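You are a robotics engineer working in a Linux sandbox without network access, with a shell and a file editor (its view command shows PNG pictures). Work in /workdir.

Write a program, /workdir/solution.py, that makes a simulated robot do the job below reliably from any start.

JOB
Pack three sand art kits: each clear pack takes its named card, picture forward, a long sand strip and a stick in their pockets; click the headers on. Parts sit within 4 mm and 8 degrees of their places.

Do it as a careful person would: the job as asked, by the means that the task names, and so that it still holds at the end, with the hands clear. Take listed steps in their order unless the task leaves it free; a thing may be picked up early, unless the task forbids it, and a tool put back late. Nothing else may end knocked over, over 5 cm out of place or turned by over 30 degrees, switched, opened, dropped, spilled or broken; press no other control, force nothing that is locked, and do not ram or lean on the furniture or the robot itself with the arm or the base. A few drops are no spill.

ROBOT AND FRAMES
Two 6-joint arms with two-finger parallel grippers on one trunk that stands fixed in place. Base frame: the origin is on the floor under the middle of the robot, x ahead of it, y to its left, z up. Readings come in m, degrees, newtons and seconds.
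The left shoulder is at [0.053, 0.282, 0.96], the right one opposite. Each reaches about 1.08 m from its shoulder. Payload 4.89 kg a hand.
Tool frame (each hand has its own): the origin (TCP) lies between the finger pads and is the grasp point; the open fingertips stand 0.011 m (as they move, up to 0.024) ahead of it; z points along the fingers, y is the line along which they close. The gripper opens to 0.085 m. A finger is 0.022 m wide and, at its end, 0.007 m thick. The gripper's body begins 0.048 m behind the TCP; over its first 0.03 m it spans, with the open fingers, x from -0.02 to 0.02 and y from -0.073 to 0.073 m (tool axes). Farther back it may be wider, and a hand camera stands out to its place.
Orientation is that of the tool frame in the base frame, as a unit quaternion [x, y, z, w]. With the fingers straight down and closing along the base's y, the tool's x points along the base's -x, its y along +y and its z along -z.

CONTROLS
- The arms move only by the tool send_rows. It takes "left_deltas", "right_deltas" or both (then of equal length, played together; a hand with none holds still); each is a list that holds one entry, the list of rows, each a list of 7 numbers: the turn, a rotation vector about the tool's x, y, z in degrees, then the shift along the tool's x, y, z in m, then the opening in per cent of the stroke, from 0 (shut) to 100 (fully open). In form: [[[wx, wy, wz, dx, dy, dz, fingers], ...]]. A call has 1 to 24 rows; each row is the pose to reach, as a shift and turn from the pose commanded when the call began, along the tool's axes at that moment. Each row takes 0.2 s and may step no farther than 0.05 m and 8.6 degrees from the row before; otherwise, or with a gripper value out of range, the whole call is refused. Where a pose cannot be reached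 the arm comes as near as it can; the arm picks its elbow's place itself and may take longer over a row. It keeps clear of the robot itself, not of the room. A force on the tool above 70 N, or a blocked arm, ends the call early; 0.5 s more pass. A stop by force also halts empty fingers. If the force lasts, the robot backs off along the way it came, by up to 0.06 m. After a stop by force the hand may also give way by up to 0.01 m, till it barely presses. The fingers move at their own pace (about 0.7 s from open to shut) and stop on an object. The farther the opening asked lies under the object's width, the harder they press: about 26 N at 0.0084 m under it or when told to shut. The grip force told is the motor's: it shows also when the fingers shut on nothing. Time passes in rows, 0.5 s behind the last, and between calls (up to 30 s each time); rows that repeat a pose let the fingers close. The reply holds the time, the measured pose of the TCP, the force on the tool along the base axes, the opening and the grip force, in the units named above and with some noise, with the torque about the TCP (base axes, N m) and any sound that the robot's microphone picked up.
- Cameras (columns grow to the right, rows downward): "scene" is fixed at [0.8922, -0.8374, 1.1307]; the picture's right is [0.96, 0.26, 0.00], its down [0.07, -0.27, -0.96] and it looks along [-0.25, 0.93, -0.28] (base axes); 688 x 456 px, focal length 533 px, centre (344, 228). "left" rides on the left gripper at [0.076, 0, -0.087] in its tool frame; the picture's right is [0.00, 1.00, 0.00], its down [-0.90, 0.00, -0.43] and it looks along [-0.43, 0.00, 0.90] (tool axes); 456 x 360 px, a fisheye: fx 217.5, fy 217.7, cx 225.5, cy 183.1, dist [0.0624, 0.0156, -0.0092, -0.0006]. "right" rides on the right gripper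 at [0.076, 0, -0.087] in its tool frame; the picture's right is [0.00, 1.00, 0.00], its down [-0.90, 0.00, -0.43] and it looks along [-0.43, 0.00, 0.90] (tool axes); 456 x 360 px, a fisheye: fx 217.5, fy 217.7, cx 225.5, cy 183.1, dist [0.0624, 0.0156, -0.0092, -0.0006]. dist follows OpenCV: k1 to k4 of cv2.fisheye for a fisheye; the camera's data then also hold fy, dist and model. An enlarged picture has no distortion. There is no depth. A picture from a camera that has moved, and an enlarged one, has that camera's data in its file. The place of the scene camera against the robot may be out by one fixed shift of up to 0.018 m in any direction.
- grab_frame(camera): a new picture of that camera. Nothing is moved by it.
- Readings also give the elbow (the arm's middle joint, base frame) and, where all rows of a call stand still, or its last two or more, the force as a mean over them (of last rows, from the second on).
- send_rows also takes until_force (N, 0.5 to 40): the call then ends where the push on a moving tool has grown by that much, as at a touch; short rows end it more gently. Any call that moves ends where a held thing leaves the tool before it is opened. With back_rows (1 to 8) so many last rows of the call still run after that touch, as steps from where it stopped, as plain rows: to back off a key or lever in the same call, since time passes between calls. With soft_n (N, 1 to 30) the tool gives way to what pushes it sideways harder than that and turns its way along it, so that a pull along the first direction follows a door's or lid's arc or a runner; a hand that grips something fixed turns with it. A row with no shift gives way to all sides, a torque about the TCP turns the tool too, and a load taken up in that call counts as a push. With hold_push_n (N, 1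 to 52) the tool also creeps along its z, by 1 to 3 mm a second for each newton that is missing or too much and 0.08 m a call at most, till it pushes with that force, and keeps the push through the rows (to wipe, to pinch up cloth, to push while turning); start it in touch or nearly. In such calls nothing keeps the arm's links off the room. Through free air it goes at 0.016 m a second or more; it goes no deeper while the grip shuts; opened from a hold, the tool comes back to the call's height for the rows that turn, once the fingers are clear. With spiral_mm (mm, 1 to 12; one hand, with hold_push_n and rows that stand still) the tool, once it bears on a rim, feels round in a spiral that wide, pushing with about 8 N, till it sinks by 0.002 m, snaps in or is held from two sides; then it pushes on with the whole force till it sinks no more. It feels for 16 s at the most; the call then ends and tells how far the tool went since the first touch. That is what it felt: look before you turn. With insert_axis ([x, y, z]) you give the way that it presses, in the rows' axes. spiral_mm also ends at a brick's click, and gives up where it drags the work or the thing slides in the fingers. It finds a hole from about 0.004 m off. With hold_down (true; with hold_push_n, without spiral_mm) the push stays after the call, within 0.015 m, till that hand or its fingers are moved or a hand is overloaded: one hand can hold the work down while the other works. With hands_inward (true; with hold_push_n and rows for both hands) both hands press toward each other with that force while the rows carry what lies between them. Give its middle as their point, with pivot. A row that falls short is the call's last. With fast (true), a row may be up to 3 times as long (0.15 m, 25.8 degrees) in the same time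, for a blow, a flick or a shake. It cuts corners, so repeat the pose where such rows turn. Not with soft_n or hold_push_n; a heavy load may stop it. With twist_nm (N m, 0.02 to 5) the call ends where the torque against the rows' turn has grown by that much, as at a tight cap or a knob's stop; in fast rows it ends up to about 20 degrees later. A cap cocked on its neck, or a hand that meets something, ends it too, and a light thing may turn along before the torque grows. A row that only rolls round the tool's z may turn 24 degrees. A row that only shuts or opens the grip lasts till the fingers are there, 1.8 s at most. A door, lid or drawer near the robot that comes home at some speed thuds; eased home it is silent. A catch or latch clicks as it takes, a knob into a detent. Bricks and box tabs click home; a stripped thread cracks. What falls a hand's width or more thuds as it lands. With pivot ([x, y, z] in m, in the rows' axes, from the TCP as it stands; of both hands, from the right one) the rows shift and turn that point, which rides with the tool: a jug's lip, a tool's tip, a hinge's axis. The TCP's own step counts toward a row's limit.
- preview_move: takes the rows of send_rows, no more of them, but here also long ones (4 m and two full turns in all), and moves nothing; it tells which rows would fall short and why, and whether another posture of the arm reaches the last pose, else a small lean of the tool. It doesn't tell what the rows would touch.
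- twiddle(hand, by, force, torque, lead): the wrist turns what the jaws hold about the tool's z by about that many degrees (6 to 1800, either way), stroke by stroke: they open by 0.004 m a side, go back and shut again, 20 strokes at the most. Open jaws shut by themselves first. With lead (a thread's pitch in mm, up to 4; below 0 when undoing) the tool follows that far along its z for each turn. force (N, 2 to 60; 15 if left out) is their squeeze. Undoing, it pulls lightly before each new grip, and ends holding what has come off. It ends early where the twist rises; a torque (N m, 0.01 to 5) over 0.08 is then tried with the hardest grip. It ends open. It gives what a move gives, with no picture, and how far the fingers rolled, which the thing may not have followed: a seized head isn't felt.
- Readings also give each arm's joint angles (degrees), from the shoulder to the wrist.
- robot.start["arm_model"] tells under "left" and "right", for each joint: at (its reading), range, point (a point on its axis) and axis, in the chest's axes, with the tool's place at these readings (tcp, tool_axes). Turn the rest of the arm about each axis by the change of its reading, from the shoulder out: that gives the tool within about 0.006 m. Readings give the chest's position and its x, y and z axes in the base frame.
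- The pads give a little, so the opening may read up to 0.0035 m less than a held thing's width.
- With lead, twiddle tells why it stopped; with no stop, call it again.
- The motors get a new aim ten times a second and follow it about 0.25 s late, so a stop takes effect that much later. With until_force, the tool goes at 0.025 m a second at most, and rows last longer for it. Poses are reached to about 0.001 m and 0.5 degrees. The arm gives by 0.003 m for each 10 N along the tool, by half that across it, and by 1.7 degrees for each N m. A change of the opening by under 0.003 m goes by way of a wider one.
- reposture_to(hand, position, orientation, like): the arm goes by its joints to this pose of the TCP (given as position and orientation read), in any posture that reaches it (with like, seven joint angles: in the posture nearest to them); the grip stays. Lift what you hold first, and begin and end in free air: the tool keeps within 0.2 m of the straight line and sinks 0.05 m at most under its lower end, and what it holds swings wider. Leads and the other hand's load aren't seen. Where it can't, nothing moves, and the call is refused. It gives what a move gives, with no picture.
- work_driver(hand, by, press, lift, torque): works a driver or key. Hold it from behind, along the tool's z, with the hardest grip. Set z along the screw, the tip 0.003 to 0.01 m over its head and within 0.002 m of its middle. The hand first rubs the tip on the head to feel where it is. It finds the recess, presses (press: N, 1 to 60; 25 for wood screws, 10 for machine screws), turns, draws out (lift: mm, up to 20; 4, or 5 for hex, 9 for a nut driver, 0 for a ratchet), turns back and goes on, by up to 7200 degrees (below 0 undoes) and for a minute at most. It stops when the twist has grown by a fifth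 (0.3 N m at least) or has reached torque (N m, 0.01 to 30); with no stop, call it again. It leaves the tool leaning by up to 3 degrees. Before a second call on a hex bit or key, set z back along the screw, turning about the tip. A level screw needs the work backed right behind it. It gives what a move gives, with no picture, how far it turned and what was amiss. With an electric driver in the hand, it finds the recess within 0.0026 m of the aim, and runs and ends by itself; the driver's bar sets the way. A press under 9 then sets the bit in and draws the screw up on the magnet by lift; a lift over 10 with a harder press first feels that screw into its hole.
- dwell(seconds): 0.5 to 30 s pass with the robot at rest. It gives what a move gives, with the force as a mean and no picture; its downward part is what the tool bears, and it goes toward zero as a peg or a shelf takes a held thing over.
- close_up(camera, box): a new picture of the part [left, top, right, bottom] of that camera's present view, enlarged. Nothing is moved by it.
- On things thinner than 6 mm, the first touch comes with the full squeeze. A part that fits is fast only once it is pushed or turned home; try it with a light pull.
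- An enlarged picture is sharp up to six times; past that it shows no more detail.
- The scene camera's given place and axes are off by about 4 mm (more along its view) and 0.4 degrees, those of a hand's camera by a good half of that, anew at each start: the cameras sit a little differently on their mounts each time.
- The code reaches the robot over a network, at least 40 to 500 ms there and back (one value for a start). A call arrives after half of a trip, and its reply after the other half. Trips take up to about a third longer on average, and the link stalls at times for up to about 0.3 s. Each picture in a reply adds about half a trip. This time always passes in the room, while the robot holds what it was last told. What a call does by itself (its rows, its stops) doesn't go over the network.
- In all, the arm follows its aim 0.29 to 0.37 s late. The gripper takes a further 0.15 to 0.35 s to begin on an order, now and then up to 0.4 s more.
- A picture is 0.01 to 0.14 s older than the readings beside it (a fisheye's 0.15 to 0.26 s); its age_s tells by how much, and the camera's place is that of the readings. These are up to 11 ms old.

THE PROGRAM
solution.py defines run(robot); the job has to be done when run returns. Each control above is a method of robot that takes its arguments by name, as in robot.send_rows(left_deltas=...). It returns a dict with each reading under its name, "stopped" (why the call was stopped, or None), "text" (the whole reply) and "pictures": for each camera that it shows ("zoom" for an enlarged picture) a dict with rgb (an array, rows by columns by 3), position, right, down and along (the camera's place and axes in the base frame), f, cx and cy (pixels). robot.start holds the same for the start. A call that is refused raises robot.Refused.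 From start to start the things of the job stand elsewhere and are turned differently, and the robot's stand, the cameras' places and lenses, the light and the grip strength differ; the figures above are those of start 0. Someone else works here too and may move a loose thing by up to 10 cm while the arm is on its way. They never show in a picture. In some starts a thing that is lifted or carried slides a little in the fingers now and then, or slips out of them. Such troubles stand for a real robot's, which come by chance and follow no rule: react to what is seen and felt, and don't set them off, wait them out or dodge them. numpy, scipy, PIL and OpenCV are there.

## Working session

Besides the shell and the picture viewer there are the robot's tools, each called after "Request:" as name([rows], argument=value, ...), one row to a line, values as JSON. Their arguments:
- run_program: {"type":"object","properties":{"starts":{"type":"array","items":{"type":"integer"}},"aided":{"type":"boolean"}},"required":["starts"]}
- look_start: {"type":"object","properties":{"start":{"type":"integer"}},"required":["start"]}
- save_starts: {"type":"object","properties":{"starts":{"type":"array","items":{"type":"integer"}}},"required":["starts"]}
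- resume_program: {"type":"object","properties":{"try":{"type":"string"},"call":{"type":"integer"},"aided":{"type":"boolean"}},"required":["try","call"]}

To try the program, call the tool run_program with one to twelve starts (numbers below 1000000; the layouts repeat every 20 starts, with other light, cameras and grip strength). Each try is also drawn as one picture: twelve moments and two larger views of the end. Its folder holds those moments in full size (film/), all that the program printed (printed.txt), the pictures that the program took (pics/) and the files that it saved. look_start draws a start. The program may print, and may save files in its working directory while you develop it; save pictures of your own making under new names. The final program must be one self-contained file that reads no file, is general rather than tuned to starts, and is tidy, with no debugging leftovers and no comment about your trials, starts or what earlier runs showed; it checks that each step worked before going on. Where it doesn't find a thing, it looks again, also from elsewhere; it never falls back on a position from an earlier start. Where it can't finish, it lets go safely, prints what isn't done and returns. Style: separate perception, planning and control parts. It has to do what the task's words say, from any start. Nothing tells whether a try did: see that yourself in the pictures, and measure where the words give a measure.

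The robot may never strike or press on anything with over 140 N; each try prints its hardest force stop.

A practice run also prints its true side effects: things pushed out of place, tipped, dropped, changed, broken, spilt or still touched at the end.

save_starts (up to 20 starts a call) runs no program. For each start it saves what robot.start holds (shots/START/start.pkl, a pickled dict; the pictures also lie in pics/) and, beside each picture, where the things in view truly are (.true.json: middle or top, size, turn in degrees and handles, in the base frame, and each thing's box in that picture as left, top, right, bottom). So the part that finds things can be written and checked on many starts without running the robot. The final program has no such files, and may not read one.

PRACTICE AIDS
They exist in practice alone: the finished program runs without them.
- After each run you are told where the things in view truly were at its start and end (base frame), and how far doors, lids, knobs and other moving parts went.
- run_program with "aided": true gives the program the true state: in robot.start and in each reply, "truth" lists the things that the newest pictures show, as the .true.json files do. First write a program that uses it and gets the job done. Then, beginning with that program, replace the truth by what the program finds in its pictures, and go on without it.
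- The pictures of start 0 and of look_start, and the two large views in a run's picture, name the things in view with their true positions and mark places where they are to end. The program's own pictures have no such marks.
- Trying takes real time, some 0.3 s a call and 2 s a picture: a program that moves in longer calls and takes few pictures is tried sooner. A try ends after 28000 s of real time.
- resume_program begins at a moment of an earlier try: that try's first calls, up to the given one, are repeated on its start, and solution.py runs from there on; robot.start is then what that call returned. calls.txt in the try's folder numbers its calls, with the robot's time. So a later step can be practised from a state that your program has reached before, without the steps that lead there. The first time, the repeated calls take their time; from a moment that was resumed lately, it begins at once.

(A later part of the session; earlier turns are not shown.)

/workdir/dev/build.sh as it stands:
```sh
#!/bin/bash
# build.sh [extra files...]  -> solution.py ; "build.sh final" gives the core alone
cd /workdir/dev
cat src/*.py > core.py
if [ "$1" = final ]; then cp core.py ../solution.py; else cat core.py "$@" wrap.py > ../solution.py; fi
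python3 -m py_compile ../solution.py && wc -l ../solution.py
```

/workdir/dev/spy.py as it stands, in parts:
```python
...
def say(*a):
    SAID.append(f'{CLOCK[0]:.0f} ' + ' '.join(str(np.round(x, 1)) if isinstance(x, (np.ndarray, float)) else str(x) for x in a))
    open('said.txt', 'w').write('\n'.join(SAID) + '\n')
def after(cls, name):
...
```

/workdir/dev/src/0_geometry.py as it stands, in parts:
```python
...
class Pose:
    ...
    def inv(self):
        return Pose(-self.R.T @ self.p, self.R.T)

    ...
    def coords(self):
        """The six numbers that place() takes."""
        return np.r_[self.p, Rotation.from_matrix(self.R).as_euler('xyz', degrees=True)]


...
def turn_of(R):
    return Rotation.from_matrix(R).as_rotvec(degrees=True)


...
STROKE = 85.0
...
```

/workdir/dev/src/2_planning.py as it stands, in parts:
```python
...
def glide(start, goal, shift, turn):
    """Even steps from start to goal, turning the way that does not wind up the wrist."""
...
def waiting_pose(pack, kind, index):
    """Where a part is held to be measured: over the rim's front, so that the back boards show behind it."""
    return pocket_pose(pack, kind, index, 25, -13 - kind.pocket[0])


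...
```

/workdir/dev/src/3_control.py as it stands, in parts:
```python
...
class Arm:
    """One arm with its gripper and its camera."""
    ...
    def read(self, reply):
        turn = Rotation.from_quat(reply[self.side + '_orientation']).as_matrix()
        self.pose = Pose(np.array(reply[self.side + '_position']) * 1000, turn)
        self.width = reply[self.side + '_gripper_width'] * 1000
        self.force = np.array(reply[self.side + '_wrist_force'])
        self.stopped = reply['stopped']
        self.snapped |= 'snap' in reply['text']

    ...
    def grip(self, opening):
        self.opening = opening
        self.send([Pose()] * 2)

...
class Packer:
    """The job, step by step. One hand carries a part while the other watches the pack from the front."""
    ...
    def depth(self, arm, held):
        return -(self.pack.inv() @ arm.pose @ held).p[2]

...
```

```bash
cd /workdir/dev; sed -n 1,310p src/3_control.py
```

```text
# ======================================================================================
# Control
# ======================================================================================


class Stuck(Exception):
    """A step cannot be finished."""


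class Dropped(Exception):
    """The part is no longer between the fingers."""


class Arm:
    """One arm with its gripper and its camera."""

    ROW_SHIFT, ROW_TURN, ROWS = 40.0, 7.0, 22

    def __init__(self, robot, side):
        self.robot, self.side = robot, side
        self.sign = 1 if side == 'left' else -1
        self.opening = STROKE
        self.mount, self.balance = MOUNT, np.ones(3)
        self.snapped = False
        self.read(robot.start)

    def read(self, reply):
        turn = Rotation.from_quat(reply[self.side + '_orientation']).as_matrix()
        self.pose = Pose(np.array(reply[self.side + '_position']) * 1000, turn)
        self.width = reply[self.side + '_gripper_width'] * 1000
        self.force = np.array(reply[self.side + '_wrist_force'])
        self.stopped = reply['stopped']
        self.snapped |= 'snap' in reply['text']

    def send(self, steps, **options):
        """Play poses that are given in the hand's own frame."""
        rows = [[*map(float, turn_of(s.R)), *map(float, s.p / 1000), 100 * self.opening / STROKE] for s in steps]
        self.read(self.robot.send_rows(**{self.side + '_deltas': [rows]}, **options))

    def move(self, *goals, pace=ROW_SHIFT):
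        """Go through the goals in straight lines. Tells whether the last one was reached."""
        path = []
        for start, goal in zip((self.pose,) + goals, goals):
            path += glide(start, goal, pace, self.ROW_TURN) + [goal]
        while path:
            rows, path = path[:self.ROWS], path[self.ROWS:]
            self.send([self.pose.inv() @ row for row in rows + rows[-1:]])
            if self.stopped or not near(self.pose, rows[-1], 7, 1.4):
                return False
        return True

    def settle(self, goal, tip):
        """Creep up on a pose until a point that rides with the hand is in place.

        The joints move in small jumps, so each further try is content with a little less.
        """
        if not near(self.pose, goal, 4, 1.5) and not self.move(goal, pace=10):
            return
        for tolerance in np.linspace(0.3, 0.8, 7):
            miss = (self.pose @ tip).p - (goal @ tip).p
            if np.all(np.abs(miss) < (tolerance, tolerance, 1.0)) and near(self.pose, goal, 2.5, 0.4):
                return
            self.send([place(*(0.8 * (self.pose.inv() @ goal).coords()))] * 2)
            if self.stopped:
                return

    def press(self, shift, force, pace):
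        """Move straight by the shift, but stop at a touch. Tells whether the way was free."""
        count = int(np.clip(np.ceil(np.linalg.norm(shift) / pace), 1, self.ROWS))
        self.send([Pose(self.pose.R.T @ shift * k / count) for k in range(1, count + 1)], until_force=force)
        return not self.stopped

    def grip(self, opening):
        self.opening = opening
        self.send([Pose()] * 2)

    def take(self, pick, beyond=0, slack=2, pace=6):
        """From the hover go in as far as the grasp, or beyond it up to a touch, and grip. Tells whether the part is held."""
        self.press(pick.grasp.back(-beyond).p - self.pose.p, force=5, pace=pace)
        if (pick.grasp.inv() @ self.pose.p)[2] < -slack:
            return False
        self.grip(pick.width - 4 if pick.width > STROKE / 2 else 0)       # a card's edges take only a light grip
        if self.holds(pick.width):
            return True
        self.grip(pick.opening)
        return False

    def holds(self, width):
        """Whether a thing of that width is between the shut fingers."""
        reading, least, most = self.width, max(0.5 * width, width - 2.8), width + 2.5
        if not least + 0.4 < reading < most:
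            reading = np.median([self.wait() for _ in range(3)])
        return least < reading < most

    def wait(self):
        self.read(self.robot.dwell(seconds=0.5))
        return self.width

    def view(self, picture):
        axes = np.c_[picture['right'], picture['down'], picture['along']]
        tool = Pose(self.pose.p, Rotation.from_matrix(axes @ MOUNT.R.T).as_matrix())
        return View(picture, tool, self.mount, self.balance)

    def look(self):
        return self.view(self.robot.grab_frame(camera=self.side)['pictures'][self.side])

    def look_at(self, points):
        """An enlarged picture that takes in the points."""
        lens = View(self.robot.start['pictures'][self.side], self.pose, self.mount, self.balance)
        return self.view(self.robot.close_up(camera=self.side, box=lens.square_around(points))['pictures']['zoom'])


class Packer:
    """The job, step by step. One hand carries a part while the other watches the pack from the front."""

    NUDGES = ((0, 0), (0, 0), (-1, 0), (1, 0), (0, 1.2), (0, -1.2), (-2, 0), (1.6, 0))

    def __init__(self, robot):
        self.left, self.right = Arm(robot, 'left'), Arm(robot, 'right')
        self.stand = self.pack = self.names = None
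        self.waiting = {kind: {} for kind in KINDS}     # the parts last seen standing: {name or number: pose}
        self.block = None       # the block that holds strips and sticks
        self.rails = []         # the rails of the card rack
        self.done = set()       # (kind, index of the pack)
        self.load = {}          # arm -> the pick of the part that it holds
        self.lost_at = None     # about where a part last left the fingers
        self.pinched = []       # where pinches have been tried

    # ---------------------------------------------------------------------- getting about

    def travel(self, arm, goal):
        """Go to a pose by a way that passes over everything on the counter."""
        if near(arm.pose, goal, 4, 1):
            return True
        height = self.stand.p[2] + 185 if self.stand else 0
        corners = [pose.raised(height - pose.p[2]) for pose in (arm.pose, goal) if pose.p[2] < height - 10]
        return arm.move(*corners, goal)

    def park(self, arm):
        arm.opening = STROKE
        self.travel(arm, parking(arm.sign))

    def other(self, arm):
        return self.left if arm is self.right else self.right

    def carrier(self, kind):
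        return self.left if kind is CARD else self.right

    def missing(self, kind):
        """The packs that are ready for a part of this kind; a header goes only on a pack that is full."""
        first = KINDS[:-1] if kind is HEADER else ()
        return [i for i in range(3) if (kind, i) not in self.done and all((other, i) in self.done for other in first)]

    # ---------------------------------------------------------------------- looking

    def find_stand(self):
        """Find the stand, read its labels and check both cameras against their own fingers."""
        arms = self.left, self.right
        for turn in range(len(overviews(1))):
            views = []
            for arm in arms:
                self.travel(arm, overviews(arm.sign)[turn])
                if turn == 0:
                    arm.balance = white_balance(arm.look())
                views.append(arm.look())
                self.park(arm)
            for rough in spot_stand(views)[:2]:
                sights = [self.inspect_stand(arm, rough) for arm in arms]
                if all(sights) and sights[0][1] == sights[1][1]:
                    self.stand = place(*np.mean([stand.coords() for stand, _ in sights], axis=0))
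                    self.pack, self.names = self.stand @ PACK_IN_STAND, sights[0][1]
                    self.lost_at = self.stand.p
                    return
        raise Stuck('the stand with its three labels was not found')

    def inspect_stand(self, arm, rough):
        sight = None
        for elevation in (55, 68, 42):
            self.travel(arm, viewpoint(rough @ (-20, 0, 0), 340, elevation, rough.coords()[5]))
            mount = camera_mount(arm.look_at(arm.pose @ lattice((-14, 14), (-56, 56), (-28, 14))), arm.width)
            arm.mount = mount or arm.mount
            view = arm.look_at(rough @ lattice((-35, 0), (-150, 150), (-25, 0)))
            stand = measure_stand(view, rough)
            names = stand and name_prints([label_ink(view, stand, y) for y in PACK_OFFSETS], LABEL_PRINTS)
            sight = (stand, names) if names else sight
            if mount and names:
                break
        self.park(arm)
        return sight

    def survey(self, arm, kind, turn):
        """Look for the waiting parts of a kind; each turn looks from somewhere else."""
        count = 3 - sum(k is kind for k, _ in self.done)
        arm.opening = STROKE
        if kind is STICK and self.block and turn % 2 == 0:
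            return self.inspect_rack(arm, kind, self.block @ (0, -30, 0), turn, count)
        self.travel(arm, overviews(arm.sign)[turn % 4])
        view = arm.look()
        roughs = spot_parts([view], kind, self.stand)
        roughs = [rough for rough in roughs if in_sight(view, rough @ lattice(0, 0, 20), self.fixtures())]
        if kind is HEADER:
            found = []
            for rough in roughs[:count + 2]:
                header = len(found) < count and self.inspect_header(arm, rough)
                if header and all(np.linalg.norm(header.p - other.p) > 15 for other in found):
                    found.append(header)
            return dict(enumerate(found))
        if not roughs:
            return {}
        group = [rough.p for rough in roughs[:count] if np.linalg.norm(rough.p - roughs[0].p) < 250]
        return self.inspect_rack(arm, kind, np.mean(group, axis=0), turn, count)

    def inspect_header(self, arm, rough):
        view = arm.look_at(rough @ lattice((-35, 35), (-70, 70), (0, 50)))
        return measure_header(view, rough, self.fixtures() + [(arm.pose, corners) for corners in finger_boxes(arm.width)])

    def inspect_rack(self, arm, kind, centre, turn, count):
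        """Measure the cards, strips or sticks that stand about the centre from two sides."""
        distance, elevation, azimuths, half = (330, 28, (15, 45), 135) if kind is CARD else (280, 25, (-35, 30), 100)
        target = centre + (0, 0, 0.6 * kind.height)
        views = []
        for azimuth in azimuths:
            self.travel(arm, viewpoint(target, distance, elevation + 4 * (turn % 4), azimuth + self.stand.coords()[5]))
            views.append(arm.look_at(target + lattice((-0.6 * half, 0.6 * half), (-0.8 * half, 0.8 * half), (-40, 40))))
        roughs = spot_parts(views, kind, self.stand, centre[:2], (150, 150), 1.5 if kind is STICK else 3)
        parts = measure_parts(views, kind, roughs)[:count]
        if kind is CARD:
            names = name_prints([unit(sum(card_ink(view, card) for view in views)) for card in parts], CARD_PRINTS)
            self.rails = self.rails or [place(*card.p, yaw=card.coords()[5]) for card in parts]
            return dict(zip(names or (), parts))
        if kind is STRIP and parts and count == 3:
            self.block = place(*np.mean([part.coords() for part in parts], axis=0))
        return dict(enumerate(parts))

    def look_for_strays(self, kind, spot, reach, least):
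        """Look down at a spot from three sides. Gives the views and the parts that are there, but not in a pack."""
        arm = self.left if spot[1] > 0 else self.right
        self.park(self.other(arm))
        arm.opening, half, views = STROKE, reach + 0.45 * kind.height, []
        for tool in vantage_points(spot, arm.sign, self.fixtures()):
            self.travel(arm, tool)
            views.append(arm.look_at(spot + lattice((-half, half), (-half, half), (0, 0.5 * reach))))
        places = [(self.pack, PACKS, 0.5), (self.stand, LABEL_MARGIN, 3)] + [(*thing, 2) for thing in self.headers_on()]
        return views, [rough for rough in (spot_fallen(views, kind, spot, reach, least) if len(views) > 1 else ())
                       if not any(lies_within(kind, rough, *where) for where in places)]

    def search(self, kind):
        """Search the counter for a part that is not where such parts stand. Gives its pose, or None."""
        for spot in search_spots(self.stand, self.lost_at):
            for glimpse in self.look_for_strays(kind, spot, 85, 0.55)[1][:2]:
                views, roughs = self.look_for_strays(kind, glimpse @ kind.middle, 30, 0.72)
                part = roughs and measure_fallen(views, kind, roughs[0])
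                if part:
                    self.lost_at = part @ kind.middle
                    return part
        return None

    # ---------------------------------------------------------------------- fetching

    def headers_on(self):
        return [(pocket_pose(self.pack, k, i, k.pocket[2]), b) for k, i in self.done if k is HEADER for b in k.boxes]

    def fixtures(self):
        """The stand, the packs with the headers that are on, the block and the rails, each as pose and box."""
        things = [(self.stand, STAND), (self.pack, PACKS)] + ([(self.block, BLOCK)] if self.block else [])
        return things + self.headers_on() + [(rail, RAIL) for rail in self.rails]

    def obstacles(self, taken=None):
        """What a hand has to keep clear of, but for the header that it takes."""
        headers = [(pose, b) for pose in self.waiting[HEADER].values() if pose is not taken for b in HEADER.boxes]
        return [(self.stand, COUNTER)] + self.fixtures() + headers

    def goals(self, kind, index):
        return waiting_pose(self.pack, kind, index), pocket_pose(self.pack, kind, index, 0)

    def choose(self, kind, index):
        """The waiting part that suits the pack best, with the way to pick it."""
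        sign, height = self.carrier(kind).sign, self.pack.p[2] + (50 if self.headers_on() else 25)
        picks = [(key, pick) for key, part in self.waiting[kind].items() if kind is not CARD or key == self.names[index]
                 if (pick := plan_pick(kind, part, sign, self.goals(kind, index), height, self.obstacles(part)))]
        return min(picks, key=lambda item: item[1].cost + item[1].grasp.p[0] / 100, default=(None, None))

    def hover(self, arm, pick):
        arm.opening = pick.opening
        return self.travel(arm, pick.way[-1]) and arm.move(*pick.way[-2::-1], pick.hover)

    def fetch(self, arm, kind, key, pick):
        """Grasp a waiting part. Gives the pick as it was made, or None if the hand stayed empty."""
        expected = found = self.waiting[kind].pop(key)
        if not self.hover(arm, pick):
            return None
        if kind is HEADER:      # headers stand loose: see from close by that this one is still there
            found = self.inspect_header(arm, expected)
        if found and near(found, expected, 6, 4):
            pick = pick.moved(found @ expected.inv())
            if (found is expected or arm.move(pick.hover)) and arm.take(pick):
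                return pick
        elif found:
            self.waiting[kind][key] = found
        if key not in self.waiting[kind]:
            self.waiting[kind] = {}
        arm.move(pick.way[0], pace=15)
        self.travel(arm, pick.way[-1])
        return None

    # ---------------------------------------------------------------------- inserting

    def check_hold(self, arm):
```

```bash
cd /workdir/dev; sed -n 311,603p src/3_control.py
```

```text
        if not arm.holds(self.load[arm].width):
            del self.load[arm]
            raise Dropped

    def carry(self, arm, *goals, **options):
        """Move with a part in hand and see that it is still there. Tells whether the goal was reached."""
        start = arm.pose.p
        arrived = arm.move(*goals, **options)
        self.lost_at = arm.pose.p + unit(start - arm.pose.p) * min(140, np.linalg.norm(start - arm.pose.p))
        self.check_hold(arm)
        return arrived

    def sight_along(self, arm, kind, index, held):
        """The part's pose in the hand as the watching hand sees it against the rim, or None."""
        watcher = self.other(arm)
        view = watcher.look_at(self.pack @ (lattice(0, (-62, 62), (-32, 88)) + (0, PACK_OFFSETS[index], 0)))
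        rim = measure_rim(view, self.pack)
        part = rim and measure_along(view, kind, rim @ self.pack.inv() @ arm.pose @ held)
        return part and arm.pose.inv() @ self.pack @ rim.inv() @ part

    def line_up(self, arm, kind, index, held, nudge):
        """Measure pack and part and bring the part's foot just over its pocket. Gives its pose in the hand, or None."""
        self.carry(arm, waiting_pose(self.pack, kind, index) @ held.inv())
        self.travel(self.other(arm), front_viewpoint(self.pack, index))
        edge = self.pack @ lattice(9, PACK_OFFSETS[index] + arm.sign * np.array((95, -45)), 0)
        above = arm.look_at(np.r_[edge, arm.pose @ held @ lattice((-20, 20), 0, (0, 0.5 * kind.height))])
        pack = measure_pack(above, self.pack)
        if not pack:
            return None
        self.pack = with_lean(pack, self.stand)
        held = self.sight_along(arm, kind, index, held)
        if not held:
            return None
        held = above.tool.inv() @ measure_across(above, kind, above.tool @ held)
        goal = pocket_pose(self.pack, kind, index, 3, *nudge)
        for _ in range(3):
            arm.settle(goal @ held.inv(), held)
            self.check_hold(arm)
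            held = self.sight_along(arm, kind, index, held)
            if not held:
                return None
            _, along, height, roll, _, _ = (goal.inv() @ arm.pose @ held).coords()
            if abs(along) < 0.7 and abs(height) < 1.5 and abs(roll) < 0.8:
                break
        return held

    def depth(self, arm, held):
        return -(self.pack.inv() @ arm.pose @ held).p[2]

    def sink(self, arm, held, depth, force, pace):
        """Lower the part along the pack until its foot is that deep or it meets that force. Gives the depth."""
        arm.press(self.pack.R @ (0, 0, self.depth(arm, held) - depth), force, pace)
        self.check_hold(arm)
        return self.depth(arm, held)

    def enter(self, arm, kind, held):
        """Lower a lined-up part as far as the fingers can take it. Tells whether it went in."""
        if kind is HEADER:
            depth = self.sink(arm, held, 11, force=8, pace=1.5)
            if depth > 3 and not arm.snapped:
                depth = self.sink(arm, held, 16, force=18, pace=1.0)
            return arm.snapped or depth > 8
        fingertips = (held.inv() @ lattice((-11, 11), 0, FINGER_REACH))[:, 2].min()
        return (self.sink(arm, held, 9, force=3, pace=1.5) > 4
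                and self.sink(arm, held, fingertips - 4, force=6, pace=4) > fingertips - 12)

    def insert(self, arm, kind, index, held):
        """Put the held part into its pocket, or click the header on. Tells whether that worked."""
        for nudge in self.NUDGES:
            seen = self.line_up(arm, kind, index, held, nudge)
            if seen:
                held = seen
                if self.enter(arm, kind, held):
                    return True
                self.carry(arm, self.risen(arm, self.depth(arm, held) + 10), pace=8)
        return False

    def risen(self, arm, height):
        return Pose(arm.pose.p + self.pack.R @ (0, 0, height), arm.pose.R)

    def let_go(self, arm):
        arm.grip(min(self.load.pop(arm).width + 12, STROKE))

    def put_back(self, arm):
        """Set the held part down where it came from."""
        pick = self.load[arm]
        self.park(self.other(arm))
        if arm.pose.p[2] > pick.way[0].p[2] + 10:
            self.travel(arm, pick.way[-1])
        for nudge in self.NUDGES:
            arm.move(Pose(pick.way[0].p + (*nudge, 0), pick.grasp.R), pace=15)
            arm.press(pick.grasp.p - pick.way[0].p, force=4, pace=3)
            if arm.pose.p[2] < pick.grasp.p[2] + 12:
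                break
        self.let_go(arm)
        arm.move(pick.way[0], pace=15)

    def push_home(self, arm, kind, index):
        """Press a part that stands proud down with the shut fingertips."""
        arm.grip(0)
        above = arm.pose
        home = pushing_pose(self.pack, kind, index, above)
        arm.move(Pose((*home.p[:2], above.p[2]), above.R))
        arm.press(home.p - arm.pose.p - (0, 0, 7 if kind is HEADER else 0), force=20 if kind is HEADER else 4, pace=2.5)
        arm.move(above, pace=15)

    def make_sure(self, arm, kind, index, let_go=True):
        """See whether a part sits right in a pack and note it; one that stands proud is pushed home."""
        seat, watcher = pocket_pose(self.pack, kind, index, kind.pocket[2]), self.other(arm)
        middle = (0, PACK_OFFSETS[index], 0)
        for elevation in (0, 12):
            self.travel(watcher, front_viewpoint(self.pack, index, elevation=elevation))
            front = watcher.look_at(self.pack @ (lattice(0, (-62, 62), (-105, 45)) + middle))
            above = arm.look_at(self.pack @ (lattice((-15, 15), (-48, 48), 0) + middle)) if kind is CARD else None
            proud = sticks_out(front, kind, seat) and not (kind is HEADER and (arm.snapped or elevation))
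            if not proud and is_in_place(front, above, kind, seat):
                self.done.add((kind, index))
                return True
            if not (proud or let_go):
                break
            if elevation == 0:
                self.push_home(arm, kind, index)
        return False

    def deliver(self, arm, kind, index, pick, way):
        """Take a grasped part along the way to its pack and leave it there."""
        self.load[arm], arm.snapped = pick, False
        try:
            for goal, pace in way:
                self.carry(arm, goal, pace=pace)
            if not self.insert(arm, kind, index, pick.hold.inv()):
                return self.put_back(arm)
        except Dropped:
            return self.after_drop(arm, kind, index, pick)
        self.let_go(arm)
        arm.move(self.risen(arm, 50), pace=15)
        if not self.make_sure(arm, kind, index):
            self.waiting[kind] = {}

    # ---------------------------------------------------------------------- recovering

    def after_drop(self, arm, kind, index, pick):
        """A part that slipped out over the packs may have gone into one of them: look."""
        self.waiting[kind] = {}
        foot = self.pack.inv() @ arm.pose @ pick.hold.inv().p
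        if abs(foot[0]) < 60 and abs(foot[1]) < 150:
            arm.grip(pick.opening)
            arm.move(self.risen(arm, 50), pace=15)
            for candidate in self.missing(kind):
                if kind is not CARD or candidate == index:
                    self.make_sure(arm, kind, candidate, let_go=False)

    def choose_pinch(self, kind, part):
        """The hand and the pinch that suit a fallen part best; a pinch that failed before comes last."""
        def cost(option):
            arm, pick = option
            repeats = sum(np.linalg.norm(pick.grasp.p - tried) < 8 for tried in self.pinched)
            return pick.cost + 30 * repeats - 0.02 * arm.sign * part.p[1]

        obstacles = self.obstacles()
        if self.block and len(self.missing(STICK)) > (kind is STICK):
            obstacles.append((self.block, ROW_OF_STICKS))
        options = [(arm, pick) for arm in (self.left, self.right)
                   for pick in plan_pinches(kind, part, arm.sign, self.meeting_place()[2], obstacles)]
        goals = self.goals(kind, self.missing(kind)[0])
        return next(((arm, pick) for arm, pick in sorted(options, key=cost)
                     if plan_handover(kind, self.meeting_place(), pick, arm.sign, goals)), (None, None))

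    def meeting_place(self):
        return self.stand @ (35, 0, 240)

    def identify(self, arm, pinch):
        """Hold a pinched card up and read it. Gives its pack and the pinch in its true frame, or None."""
        watcher = self.other(arm)
        for azimuth in (55, 70, 40):
            showing, watching = showing_poses(self.meeting_place(), arm.sign, azimuth)
            self.carry(arm, showing)
            self.travel(watcher, watching)
            card = arm.pose @ pinch.hold.inv()
            reading = read_card([hand.look_at(card @ lattice(0, (-48, 48), (-10, 128))) for hand in (arm, watcher)], card)
            self.park(watcher)
            if reading and self.names.index(reading[0]) in self.missing(CARD):
                return self.names.index(reading[0]), replace(pinch, hold=reading[1].inv() @ arm.pose)
        return None

    def hand_over(self, giver, kind, index, pinch):
        """Pass a pinched part to the other hand, which takes it by the top. Gives that hand's pick, or None."""
        taker = self.other(giver)
        plan = plan_handover(kind, self.meeting_place(), pinch, giver.sign, self.goals(kind, index))
        if not (plan and self.carry(giver, plan[0])):
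            return None
        pick = plan[1].moved(giver.pose @ plan[0].inv())
        taker.opening = pick.opening
        for aside in (0, 5, -5):
            attempt = pick.moved(Pose(aside * pick.grasp.R[:, 1]))
            if taker.move(pick.way[0], attempt.hover) and taker.take(attempt, pace=3):
                self.load[taker] = pick
                self.let_go(giver)
                giver.move(giver.pose.back(90), pace=20)
                self.park(giver)
                return pick
            taker.move(pick.way[0], pace=20)
            self.check_hold(giver)
        return None

    def pinch_up(self, arm, kind, pinch):
        """Lift a fallen part, pass it on and deliver it; if it cannot be passed on, lay it down again."""
        self.park(self.other(arm))
        self.pinched.append(pinch.grasp.p)
        if self.hover(arm, pinch):
            arm.settle(pinch.hover, Pose())
            if arm.take(pinch, beyond=1 if kind is HEADER else 7, slack=8, pace=1.5):
                self.load[arm] = pinch
        try:
            if arm in self.load:
                self.carry(arm, pinch.way[0], pace=6)
                self.carry(arm, pinch.way[1], pace=25)
                known = self.identify(arm, pinch) if kind is CARD else (self.missing(kind)[0], pinch)
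                pick = known and self.hand_over(arm, kind, *known)
                if pick:
                    return self.deliver(self.other(arm), kind, known[0], pick, [(pick.way[-1], 30)])
                self.put_back(arm)
            arm.move(*pinch.way, pace=20)
        except Dropped:
            self.park(self.other(arm))

    def recover(self, kind):
        """Look for a stray part and set about it. Tells whether one was found."""
        part = self.search(kind)
        if not part:
            return False
        self.park(self.left)
        self.waiting[HEADER] = self.survey(self.right, HEADER, 0) if kind is not HEADER else {}
        if kind in (STRIP, HEADER) and part.R[2, 2] > 0.75:       # still nearly upright: it may be taken as usual
            self.waiting[kind] = {0: part}
            if self.choose(kind, self.missing(kind)[0])[1]:
                return True
            self.waiting[kind] = {}
        arm, pinch = self.choose_pinch(kind, part)
        if pinch:
            self.pinch_up(arm, kind, pinch)
        return True

    # ---------------------------------------------------------------------- the job

    def pack_part(self, kind, index, round_):
        """Bring a standing part into one pack; where it is missed or lost, look for it again."""
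        arm, looks, tries = self.carrier(kind), 0, 0
        while (kind, index) not in self.done and tries < 4:
            self.park(self.other(arm))
            key, pick = self.choose(kind, index)
            if pick:
                looks, tries = 0, tries + 1
                pick = self.fetch(arm, kind, key, pick)
                if pick:
                    self.deliver(arm, kind, index, pick, zip(pick.way, (10, Arm.ROW_SHIFT)))
            elif looks < 2:
                self.waiting[kind] = self.survey(arm, kind, looks * (round_ + 1))
                looks += 1
            else:
                return

    def work(self):
        """Cards first, then strips, sticks and headers; of each kind first those that stand, then the strays."""
        self.find_stand()
        for kind in KINDS:
            vain = 0
            for round_ in range(7):
                for index in self.missing(kind):
                    self.pack_part(kind, index, round_)
                if not self.missing(kind) or vain == 2:
                    break
                vain += not self.recover(kind)

    def finish(self):
        """Put down what is still held, draw the hands back and tell what is not done."""
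        for kind, index in itertools.product(KINDS, range(3)):
            if (kind, index) not in self.done:
                print(f'Not done: the {kind.name} of pack {index + 1} from the left.')
        for arm in list(self.load):
            self.put_back(arm)
        self.park(self.right)
        if self.pack:
            self.travel(self.left, front_viewpoint(self.pack, 1, distance=340, elevation=15))


def run(robot):
    packer = Packer(robot)
    try:
        packer.work()
    except (Stuck, robot.Refused) as trouble:
        print(f'Stopped: {trouble}')
    packer.finish()
```

```bash
cd /workdir/dev; cat spy.py; echo ------; cat wrap.py; echo ------; cat exp2.py; echo ------; cat lab.py; echo -----; cat tp.py; echo ----; cat tf.py
```

```text
SPY = ['camera_mount', 'spot_stand', 'measure_stand', 'spot_parts', 'measure_parts', 'measure_header', 'measure_pack', 'measure_across', 'measure_rim', 'measure_along', 'name_prints', 'is_in_place']
SAID = []
CLOCK = [0, 0]
def say(*a):
    SAID.append(f'{CLOCK[0]:.0f} ' + ' '.join(str(np.round(x, 1)) if isinstance(x, (np.ndarray, float)) else str(x) for x in a))
    open('said.txt', 'w').write('\n'.join(SAID) + '\n')
def after(cls, name):
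    def deco(hook):
        f = getattr(cls, name)
        def g(self, *a, **k):
            out = f(self, *a, **k)
            hook(self, out, *a, **k)
            return out
        setattr(cls, name, g)
    return deco
@after(Arm, 'read')
def _(self, out, reply):
    CLOCK[0] = reply['clock']
    extra = [l for l in reply['text'].split('\n') if l.strip() and not l.startswith(('left_', 'right_', 'left joints', 'right joints', 'chest', 'clock'))]
    if extra and reply['clock']: say('    !', self.side, self.pose.p, self.width, ' | '.join(extra)[:130])
@after(Arm, 'move')
def _(self, ok, *g, **k):
    if not ok: say('    short', self.side, self.pose.coords(), g[-1].coords())
@after(Arm, 'grip')
def _(self, out, o):
    if o == 0: say('  grip', self.width, self.force)
@after(Packer, 'choose')
def _(self, out, arm, kind, index):
    say('choose', kind.name, index, out[1] and round(out[1].cost), out[1] and self.waiting[kind][out[0]].coords())
@after(Packer, 'survey')
def _(self, out, arm, kind, turn):
    say('survey', kind.name, turn, {k: np.round(v.coords()[[0, 1, 5]]).tolist() for k, v in out.items()})
@after(Packer, 'line_up')
def _(self, held, arm, kind, index, old, nudge):
    say('  lined', nudge, held and (pocket_pose(self.pack, kind, index, 0).inv() @ arm.pose @ held).coords(), 'slid', held and (old.inv() @ held).coords(), 'pack', (self.stand.inv() @ self.pack).coords()[[0, 5]])
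@after(Packer, 'sink')
def _(self, out, arm, kind, held, depth, force, pace):
    say('  sink', float(depth), float(self.depth(arm, held)), arm.force, 'x', (self.pack.inv() @ arm.pose @ held).p[0] - kind.pocket[0])
@after(Packer, 'fetch')
def _(self, out, *a):
    if not out: say('  FETCH FAILED')
@after(Packer, 'put_back')
def _(self, out, *a):
    say('  PUT BACK')
@after(Arm, 'holds')
def _(self, out, kind):
    if not out: say('  NOT HELD', kind.name, self.pose.p, self.width)
@after(Packer, 'make_sure')
def _(self, out, arm, kind, index):
    say('  sure' if out else '  NOT SURE', kind.name, index)
@after(Packer, 'push_home')
def _(self, out, *a):
    say('  PUSHED HOME')
_init = Arm.__init__
def _with_lens(self, robot, side):
    if side not in robot.start['pictures']:
        robot.start['pictures'][side] = robot.grab_frame(camera=side)['pictures'][side]
    _init(self, robot, side)
Arm.__init__ = _with_lens
------


# ---------------------------------------------------------------- development wrapper
import pickle, time, traceback
DEVLOG = []
def plain(o, seen={}):
    if isinstance(o, View):
        if not hasattr(o, '_png'):
            o._png = cv2.imencode('.png', o.picture['rgb'])[1].tobytes()
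        pic = {k: v for k, v in o.picture.items() if k != 'rgb'}
        ok = o.picture['rgb'].reshape(-1, 3).astype(float).sum(0)
        return {'_': 'View', 'png': o._png, 'pic': pic, 'tool': plain(o.tool), 'camera': plain(o.camera), 'balance': o.rgb.reshape(-1, 3).astype(float).sum(0) / ok}
    if isinstance(o, Pose): return {'_': 'Pose', 'p': o.p, 'R': o.R}
    if type(o).__name__ == 'Kind': return {'_': 'Kind', 'name': o.name}
    if isinstance(o, tuple) and hasattr(o, '_fields'): return tuple(plain(x) for x in o)
    if isinstance(o, (list, tuple)): return type(o)(plain(x) for x in o)
    if isinstance(o, dict): return {k: plain(v) for k, v in o.items()}
    if hasattr(o, '__dataclass_fields__'): return {'_': 'data', 'cls': type(o).__name__, 'f': {k: plain(getattr(o, k)) for k in o.__dataclass_fields__}}
    if callable(o): return None
    return o
def note(name, *args, out=None):
    DEVLOG.append((name, plain(args), plain(out)))
def _spy(name):
    f = globals()[name]
    def g(*a, **k):
        args = plain(a)
        out = f(*a, **k)
        DEVLOG.append((name, args, plain(out)))
        return out
    globals()[name] = g
for _n in SPY:
    if _n in globals(): _spy(_n)
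_run = run
def run(robot):
    try:
        _run(robot)
    except Exception:
        print(traceback.format_exc()[-1500:])
    finally:
        pickle.dump(DEVLOG, open('log.pkl', 'wb'))
------
import random
def vantage_points(target, sign, blockers):
    tools = [viewpoint(target, 340, elevation, azimuth) for elevation in (80, 62) for azimuth in sorted(range(-120, 121, 20), key=abs)]
    ring = target + lattice((-15, 15), (-15, 15), 3)
    tools = [t for t in tools if within_reach(t, sign)]
    def seen(t):
        eye = (t @ MOUNT).p
        return np.mean(~np.any([pierces(p.inv() @ eye, p.inv() @ ring, c, 1) for p, c in blockers], axis=0))
    best = max([seen(t) for t in tools], default=0)
    tools = [t for t in tools if seen(t) >= best]
    chosen = tools[:1]
    while tools and len(chosen) < 3:
        chosen.append(max(tools, key=lambda t: min(np.linalg.norm((t @ MOUNT).p - (c @ MOUNT).p) - 0.5 * abs(heading(t)) for c in chosen)))
    return sorted(chosen, key=heading)
_send = Arm.send
def send(self, steps, **options):
    at = getattr(self, 'drop_at', None)
    if at is None or at >= len(steps):
        if at is not None: self.drop_at -= len(steps)
        return _send(self, steps, **options)
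    rows = [[*map(float, turn_of(s.R)), *map(float, s.p / 1000), 100 * (self.drop_open if k >= at else 0) / STROKE] for k, s in enumerate(steps)]
    self.drop_at = None
    self.dropped_from = self.pose @ steps[at]
    self.read(self.robot.send_rows(**{self.side + '_deltas': [rows]}, **options))
Arm.send = send
def run(robot):
    P = Packer(robot); P.find_stand()
    rnd = random.Random(int(abs(robot.start['left_wrist_force'][0] * 1e4) + P.stand.p[0] * 1000))
    known = []
    note('stand', P.stand, P.pack)
    for kind in KINDS:
        carrier = P.left if kind is CARD else P.right
        P.park(P.other(carrier))
        P.waiting[kind] = P.survey(carrier, kind, 0)
    for kind, index in itertools.product(KINDS, range(3)):
        arm = P.left if kind is CARD else P.right
        P.park(P.other(arm))
        key, pick = P.choose(arm, kind, index)
        pick = pick and P.fetch(arm, kind, index, key, pick)
        if not pick: continue
        del P.waiting[kind][key]
        arm.move(pick.way[0], pace=10)
        goal = waiting_pose(P.pack, kind, index) @ pick.hold
        n = len(glide(arm.pose, pick.way[1], 40, 7)) + 2 + len(glide(pick.way[1], goal, 40, 7)) + 2
        arm.drop_at, arm.drop_open = rnd.randrange(n - 1), kind.thickness + 10
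        arm.move(pick.way[1]); arm.move(goal); arm.grip(0)
        at = arm.dropped_from.p
        arm.opening = STROKE
        P.travel(arm, viewpoint((min(at[0], 800), at[1], 760), 420, 72, 0))
        r = robot.grab_frame(camera=arm.side)
        T = [t for t in r['truth'] if kind.name in t['name'] and (t['tilt'] > 12 or t['foot_top_z'][0] > 0.79) and not any(np.linalg.norm(np.subtract(t['centre'], k)) < 0.01 for k in known)]
        rel = lambda c: np.round(np.array(c) - P.pack.p * (1, 1, 0) - (0, 0, 760)).astype(int).tolist()
        note('drop', kind, index, at, r['truth'], arm.view(r['pictures'][arm.side]), P.fixtures())
        if not T:
            say('DROP', kind.name, index, 'from', rel(at), 'not seen'); continue
        T = min(T, key=lambda t: np.linalg.norm(np.array(t['centre']) * 1000 - at)); known.append(T['centre'])
        c = np.array(T['centre']) * 1000
        say('DROP', kind.name, index, 'from', rel(at), 'to', rel(c), 'yaw', T['yaw'], 'tilt', T['tilt'], T['foot_top_z'])
        if c[2] < 700: continue
        target = np.r_[c[:2] + [rnd.uniform(-12, 12), rnd.uniform(-12, 12)], 768]
        eye = P.left if c[1] > 0 else P.right
        if eye is not arm: P.park(arm)
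        views = []
        for tool in vantage_points(target, eye.sign, [(P.pack, PACKS)]):
            P.travel(eye, tool)
            half = 0.5 * kind.height + 35
            views.append(eye.look_at(target + lattice((-half, half), (-half, half), 0)))
        r = robot.grab_frame(camera=eye.side)
        note('fallen', kind, target, views, T, r['truth'], P.fixtures())
------
import pickle, glob, json, sys, os
exec(''.join(open(f).read() for f in sorted(glob.glob('/workdir/dev/src/*.py'))))
np.set_printoptions(precision=2, suppress=True, linewidth=170)
def unplain(o):
    if isinstance(o, dict) and o.get('_') == 'View':
        pic = dict(o['pic'], rgb=cv2.imdecode(np.frombuffer(o['png'], np.uint8), 1))
        tool = unplain(o['tool'])
        return View(pic, tool, tool.inv() @ unplain(o['camera']), o['balance'])
    if isinstance(o, dict) and o.get('_') == 'Pose': return Pose(o['p'], o['R'])
    if isinstance(o, dict) and o.get('_') == 'Kind': return globals()[o['name'].upper()]
    if isinstance(o, dict) and o.get('_') == 'data': return globals()[o['cls']](**unplain(o['f']))
    if isinstance(o, (list, tuple)): return type(o)(unplain(x) for x in o)
    if isinstance(o, dict): return {k: unplain(v) for k, v in o.items()}
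    return o
def runs(*pats):
    out = []
    for p in pats: out += sorted(glob.glob(f'/workdir/runs/{p}*/log.pkl'))
    return [os.path.dirname(f) for f in out]
def startno(d): return int(d.split('start')[-1])
def load(d, *names):
    return [(n, unplain(a), unplain(o)) for n, a, o in pickle.load(open(d + '/log.pkl', 'rb')) if not names or n in names]
def truth(n):
    T = {}
    for c in ['scene', 'left', 'right']:
        for t in json.load(open(f'/workdir/shots/{n % 20}/pics/000_{c}.true.json'))['things']: T[(t['name'], tuple(t['centre']))] = t
    return list(T.values())
def img(v): return np.ascontiguousarray(np.clip(v.rgb, 0, 255).astype(np.uint8)[:, :, ::-1])
def dots(im, v, P, col=(0, 0, 255), r=0):
    for q in v.project(np.atleast_2d(P)):
        if abs(q).max() < 5000: cv2.circle(im, (int(round(q[0])), int(round(q[1]))), r, col, -1)
    return im
def show(ims, cols=4, scale=1.0, rot=True, tags=None, out='/workdir/dev/m.png'):
    ims = [img(i) if isinstance(i, View) else i for i in ims]
    ims = [np.ascontiguousarray(i[::-1, ::-1]) if rot else i for i in ims]
    ims = [cv2.resize(i, None, fx=scale, fy=scale, interpolation=cv2.INTER_AREA if scale < 1 else cv2.INTER_CUBIC) for i in ims]
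    ims = [cv2.cvtColor(i, cv2.COLOR_GRAY2BGR) if i.ndim == 2 else i for i in ims]
    h = max(i.shape[0] for i in ims); w = max(i.shape[1] for i in ims)
    M = np.zeros((-(-len(ims) // cols) * h, cols * w, 3), np.uint8)
    for k, im in enumerate(ims):
        if tags: cv2.putText(im, str(tags[k]), (3, 13), 0, 0.45, (255, 0, 255), 1)
        y, x = k // cols * h, k % cols * w
        M[y:y + im.shape[0], x:x + im.shape[1]] = im
    cv2.imwrite(out, M)
-----
exec(open('/workdir/dev/lab.py').read())
import time
F=[(d,a) for d in runs('019') for n,a,o in load(d,'fallen')]
if not os.path.exists('/tmp/fallen.pkl'):
    out=[]
    for d,a in F:
        kind,target,views,T=a[:4]
        found=views and spot_fallen(views,kind,np.r_[target[:2],T['centre'][2]*1000],30,0.72)
        part=found and measure_fallen(views,kind,found[0])
        st=[a for n,a,o in load(d,'stand')][0][0]
        if part: out.append((d[-3:],kind.name,part.p,part.R,st.p,st.R))
        else: print('unfound',d,kind.name,T)
    pickle.dump(out,open('/tmp/fallen.pkl','wb'))
class A:
    def __init__(s,sign): s.sign=sign
def packer(st,kind,index):
    pk=Packer.__new__(Packer); pk.stand=st; pk.pack=st@PACK_IN_STAND; pk.left,pk.right=A(1),A(-1)
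    pk.block=st@place(6,-210,-23); pk.rails=[st@place(x,y,-22) for x,y in ((3,305),(59,227),(-53,383))]
    pk.waiting={k:{} for k in KINDS}; pk.pinched=[]; pk.names=['fish','car','deer']
    pk.done={(k,i) for k in KINDS[:KINDS.index(kind)] for i in range(3)}|{(kind,i) for i in range(3) if i!=index}
    return pk
if __name__=='__main__':
  for n,name,p,R,sp,sR in pickle.load(open('/tmp/fallen.pkl','rb')):
    kind=globals()[name.upper()]; part=Pose(p,R); pk=packer(Pose(sp,sR),kind,2); t=time.time()
    direct=None
    if kind in (STRIP,HEADER) and part.R[2,2]>0.75:
        pk.waiting[kind]={0:part}; direct=pk.choose(kind,2)[1]; pk.waiting[kind]={}
    arm,pick=pk.choose_pinch(kind,part)
    h=pick and plan_handover(kind,pk.meeting_place(),pick,arm.sign,pk.goals(kind,2))
    print(n,name,(pk.stand.inv()@part@kind.middle).round(),'tilt',round(np.degrees(np.arccos(R[2,2]))),'direct',direct and round(direct.cost),pick and (arm.sign,round(pick.cost),round(heading(pick.grasp)),round(heading(h[0])),round(heading(h[1].grasp))),round(time.time()-t,1))
----
exec(open('/workdir/dev/lab.py').read())
import time
F=[(d,a) for d in runs('019') for n,a,o in load(d,'fallen')]
ims=[];tags=[]
for d,a in F:
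    kind,target,views,T=a[:4]
    if not views or kind.name not in sys.argv: continue
    c=np.array(T['centre'])*1000; t0=time.time()
    found=spot_fallen(views,kind,np.r_[target[:2],760],45,0.3)
    txt=''
    for r in found[:2]:
        m=measure_fallen(views,kind,r); mid=(0,0,kind.height/2)
        txt+=f" | {r.score:.2f} {m.support:.2f} {(r@mid-c).round(0)} {(m@mid-c).round(1)} tilt {np.degrees(np.arccos(m.R[2,2])):.0f} yaw {(np.degrees(np.arctan2(m.R[1,1],m.R[0,1]))-T['yaw']+90)%180-90:.0f}"
    print(d[-3:],kind.name,T['tilt'],f'{time.time()-t0:.1f}s',txt)
```

```bash
cd /workdir/dev; python3 - <<'E'
s=open('spy.py').read()
s=s.replace("'name_prints', 'is_in_place']","'name_prints', 'is_in_place', 'spot_fallen', 'measure_fallen', 'read_card']")
s=s.replace("def _(self, out, arm, kind, index):\n    say('choose'","def _(self, out, kind, index):\n    say('choose'")
s=s.replace("""def _(self, out, arm, kind, held, depth, force, pace):
    say('  sink', float(depth), float(self.depth(arm, held)), arm.force, 'x', (self.pack.inv() @ arm.pose @ held).p[0] - kind.pocket[0])""",
"""def _(self, out, arm, held, depth, force, pace):
    say('  sink', float(depth), float(self.depth(arm, held)), arm.force, 'x', (self.pack.inv() @ arm.pose @ held).p[0])""")
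s=s.replace("""def _(self, out, kind):
    if not out: say('  NOT HELD', kind.name, self.pose.p, self.width)""","""def _(self, out, width):
    if not out: say('  NOT HELD', self.side, width, self.pose.p, self.width)""")
s=s.replace("def _(self, out, arm, kind, index):\n    say('  sure'","def _(self, out, arm, kind, index, let_go=True):\n    say('  sure'")
s=s.replace("_init = Arm.__init__","""def rel(P, p): return np.round(P.stand.inv() @ p).astype(int).tolist()
@after(Packer, 'look_for_strays')
def _(self, out, kind, spot, reach, least):
    say('  strays', kind.name, rel(self, spot), reach, len(out[0]), [rel(self, r @ kind.middle) for r in out[1]])
@after(Packer, 'search')
def _(self, out, kind):
    say('SEARCH', kind.name, out and rel(self, out @ kind.middle), out and Rotation.from_matrix(out.R).as_euler('ZYZ', degrees=True))
@after(Packer, 'choose_pinch')
def _(self, out, kind, part):
    arm, pick = out
    say('PINCH PLAN', arm and arm.side, pick and round(pick.cost), pick and pick.width, pick and pick.grasp.coords())
@after(Arm, 'take')
def _(self, out, pick, **k):
    say('  take', self.side, out, 'off', pick.grasp.inv() @ self.pose.p, self.width, self.force)
@after(Packer, 'identify')
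def _(self, out, arm, pinch):
    say('IDENTIFY', out and out[0])
@after(Packer, 'hand_over')
def _(self, out, giver, kind, index, pinch):
    say('HAND OVER', bool(out))
@after(Packer, 'after_drop')
def _(self, out, arm, kind, index, pick):
    say('AFTER DROP', kind.name, index, rel(self, self.lost_at))
_init = Arm.__init__""")
open('spy.py','w').write(s)
E
cat > drops.py <<'E'
# practice harness: the real program, but the fingers open once for chosen kinds while carrying
import random
DROP_KINDS = ('card', 'strip', 'stick', 'header')
EARLY = True
_send = Arm.send
def send(self, steps, **options):
    at = getattr(self, 'drop_at', None)
    if at is None or at >= len(steps):
        if at is not None: self.drop_at -= len(steps)
        return _send(self, steps, **options)
    rows = [[*map(float, turn_of(s.R)), *map(float, s.p / 1000), 100 * (self.drop_open if k >= at else 0) / STROKE] for k, s in enumerate(steps)]
    self.drop_at = None
    say('INJECTED DROP at', (self.pose @ steps[at]).p)
    self.read(self.robot.send_rows(**{self.side + '_deltas': [rows]}, **options))
    self.grip(0)
Arm.send = send
_deliver = Packer.deliver
def deliver(self, arm, kind, index, pick, way):
    if not hasattr(self, 'rnd'):
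        self.rnd = random.Random(int(abs(arm.robot.start['left_wrist_force'][0] * 1e4) + self.stand.p[0] * 1000))
        self.victims = {(k, self.rnd.randrange(3)) for k in DROP_KINDS}
    way = list(way)
    if (kind.name, index) in self.victims:
        self.victims.discard((kind.name, index))
        goal = waiting_pose(self.pack, kind, index) @ pick.hold
        n0 = len(glide(arm.pose, pick.way[0], 10, 7)) + 2
        n1 = len(glide(pick.way[0], pick.way[1], 40, 7)) + 2
        n2 = len(glide(pick.way[1], goal, 40, 7)) + 2
        arm.drop_at, arm.drop_open = n0 + self.rnd.randrange(n1 if EARLY else n1 + n2 - 1), kind.thickness + 10
    return _deliver(self, arm, kind, index, pick, way)
Packer.deliver = deliver
_search = Packer.search
def search(self, kind):
    out = _search(self, kind)
    arm = self.left if self.lost_at[1] > 0 else self.right
    T = arm.robot.grab_frame(camera=arm.side).get('truth', [])
    say('  truth', [(t['name'], rel(self, np.array(t['centre']) * 1000), t['tilt']) for t in T if kind.name in t['name'] and t['tilt'] > 12])
    return out
Packer.search = search
E
./build.sh spy.py drops.py
```

```text
1674 ../solution.py
```

Request:
run_program(starts=[200,203], aided=true)

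```text
start 200: the program ran to its end; ended at 1425 s after 670 calls; force stops 0; side effects: none; picture: runs/022_start200/film.png
truly, at the start (base frame, m): fish card middle [0.759, 0.42, 0.824], turned -90.0 degrees; car card middle [0.815, 0.342, 0.824], turned -90.0 degrees; deer card middle [0.703, 0.498, 0.824], turned -90.0 degrees; long sand strip middle [0.702, -0.095, 0.798], turned -90.0 degrees; long bamboo stick middle [0.704, -0.139, 0.809], turned -90.0 degrees; long sand strip middle [0.762, -0.095, 0.798], turned -90.0 degrees; long bamboo stick middle [0.764, -0.139, 0.809], turned -90.0 degrees; long sand strip middle [0.822, -0.095, 0.798], turned -90.0 degrees; long bamboo stick middle [0.824, -0.139, 0.809], turned -90.0 degrees; red header middle [0.881, -0.175, 0.781], turned -116.0 degrees; red header middle [0.893, -0.309, 0.781], turned 95.0 degrees; red header middle [0.756, -0.225, 0.781], turned 57.0 degrees; clear triple pack middle [0.756, 0.115, 0.829], turned -90.0 degrees
truly, at the end (base frame, m): fish card middle [0.76, 0.212, 0.83], turned -90.0 degrees; car card middle [0.76, 0.114, 0.83], turned -90.0 degrees; deer card middle [0.76, 0.018, 0.83], turned -90.0 degrees; long sand strip middle [0.75, 0.229, 0.855], turned -90.0 degrees; long bamboo stick middle [0.751, 0.185, 0.844], turned -68.0 degrees; long sand strip middle [0.75, 0.133, 0.855], turned -90.0 degrees; long bamboo stick middle [0.751, 0.088, 0.844], turned -90.0 degrees; long sand strip middle [0.797, -0.095, 0.787], turned -90.0 degrees; red header middle [0.752, 0.115, 0.905], turned -90.0 degrees; red header middle [0.893, -0.309, 0.781], turned 95.0 degrees; red header middle [0.752, 0.212, 0.905], turned 90.0 degrees; clear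 triple pack middle [0.755, 0.115, 0.829], turned -90.0 degrees; small usb plug middle [0.846, 0.077, 0.763], turned -30.0 degrees
truly, parts that move: yellow tray right inner wall turns from 90 (shut) to 0 (open) degrees: 0 at the start, 0 to 0 on the way, 0 at the end
Not done: the strip of pack 3 from the left.
Not done: the header of pack 3 from the left.

start 203: the program ran to its end; ended at 1840 s after 814 calls; force stops 0; side effects: none; picture: runs/022_start203/film.png
truly, at the start (base frame, m): fish card middle [0.659, 0.27, 0.824], turned -90.0 degrees; car card middle [0.715, 0.192, 0.824], turned -90.0 degrees; deer card middle [0.603, 0.348, 0.824], turned -90.0 degrees; long sand strip middle [0.602, -0.245, 0.798], turned -90.0 degrees; long bamboo stick middle [0.604, -0.289, 0.809], turned -90.0 degrees; long sand strip middle [0.662, -0.245, 0.798], turned -90.0 degrees; long bamboo stick middle [0.664, -0.289, 0.809], turned -90.0 degrees; long sand strip middle [0.722, -0.245, 0.798], turned -90.0 degrees; long bamboo stick middle [0.724, -0.289, 0.809], turned -90.0 degrees; red header middle [0.796, -0.26, 0.781], turned 87.0 degrees; red header middle [0.653, -0.442, 0.781], turned 102.0 degrees; red header middle [0.781, -0.374, 0.781], turned 91.0 degrees; clear triple pack middle [0.656, -0.035, 0.829], turned -90.0 degrees; small usb plug middle [0.746, -0.073, 0.763], turned -30.0 degrees
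truly, at the end (base frame, m): fish card middle [0.66, 0.062, 0.83], turned -90.0 degrees; car card middle [0.66, -0.036, 0.83], turned -90.0 degrees; deer card middle [0.661, -0.134, 0.83], turned -90.0 degrees; long sand strip middle [0.651, -0.017, 0.855], turned -88.0 degrees; long bamboo stick middle [0.652, -0.159, 0.844], turned 23.0 degrees; long sand strip middle [0.651, -0.114, 0.855], turned -89.0 degrees; long bamboo stick middle [0.652, -0.063, 0.844], turned -91.0 degrees; red header middle [0.653, -0.133, 0.905], turned 90.0 degrees; red header middle [0.653, 0.061, 0.905], turned 90.0 degrees; red header middle [0.653, -0.036, 0.905], turned 90.0 degrees; clear triple pack middle [0.656, -0.036, 0.829], turned -90.0 degrees; small usb plug middle [0.746, -0.073, 0.763], turned -30.0 degrees
truly, parts that move: yellow tray right inner wall turns from 90 (shut) to 0 (open) degrees: 0 at the start, 0 to 0 on the way, 0 at the end
```

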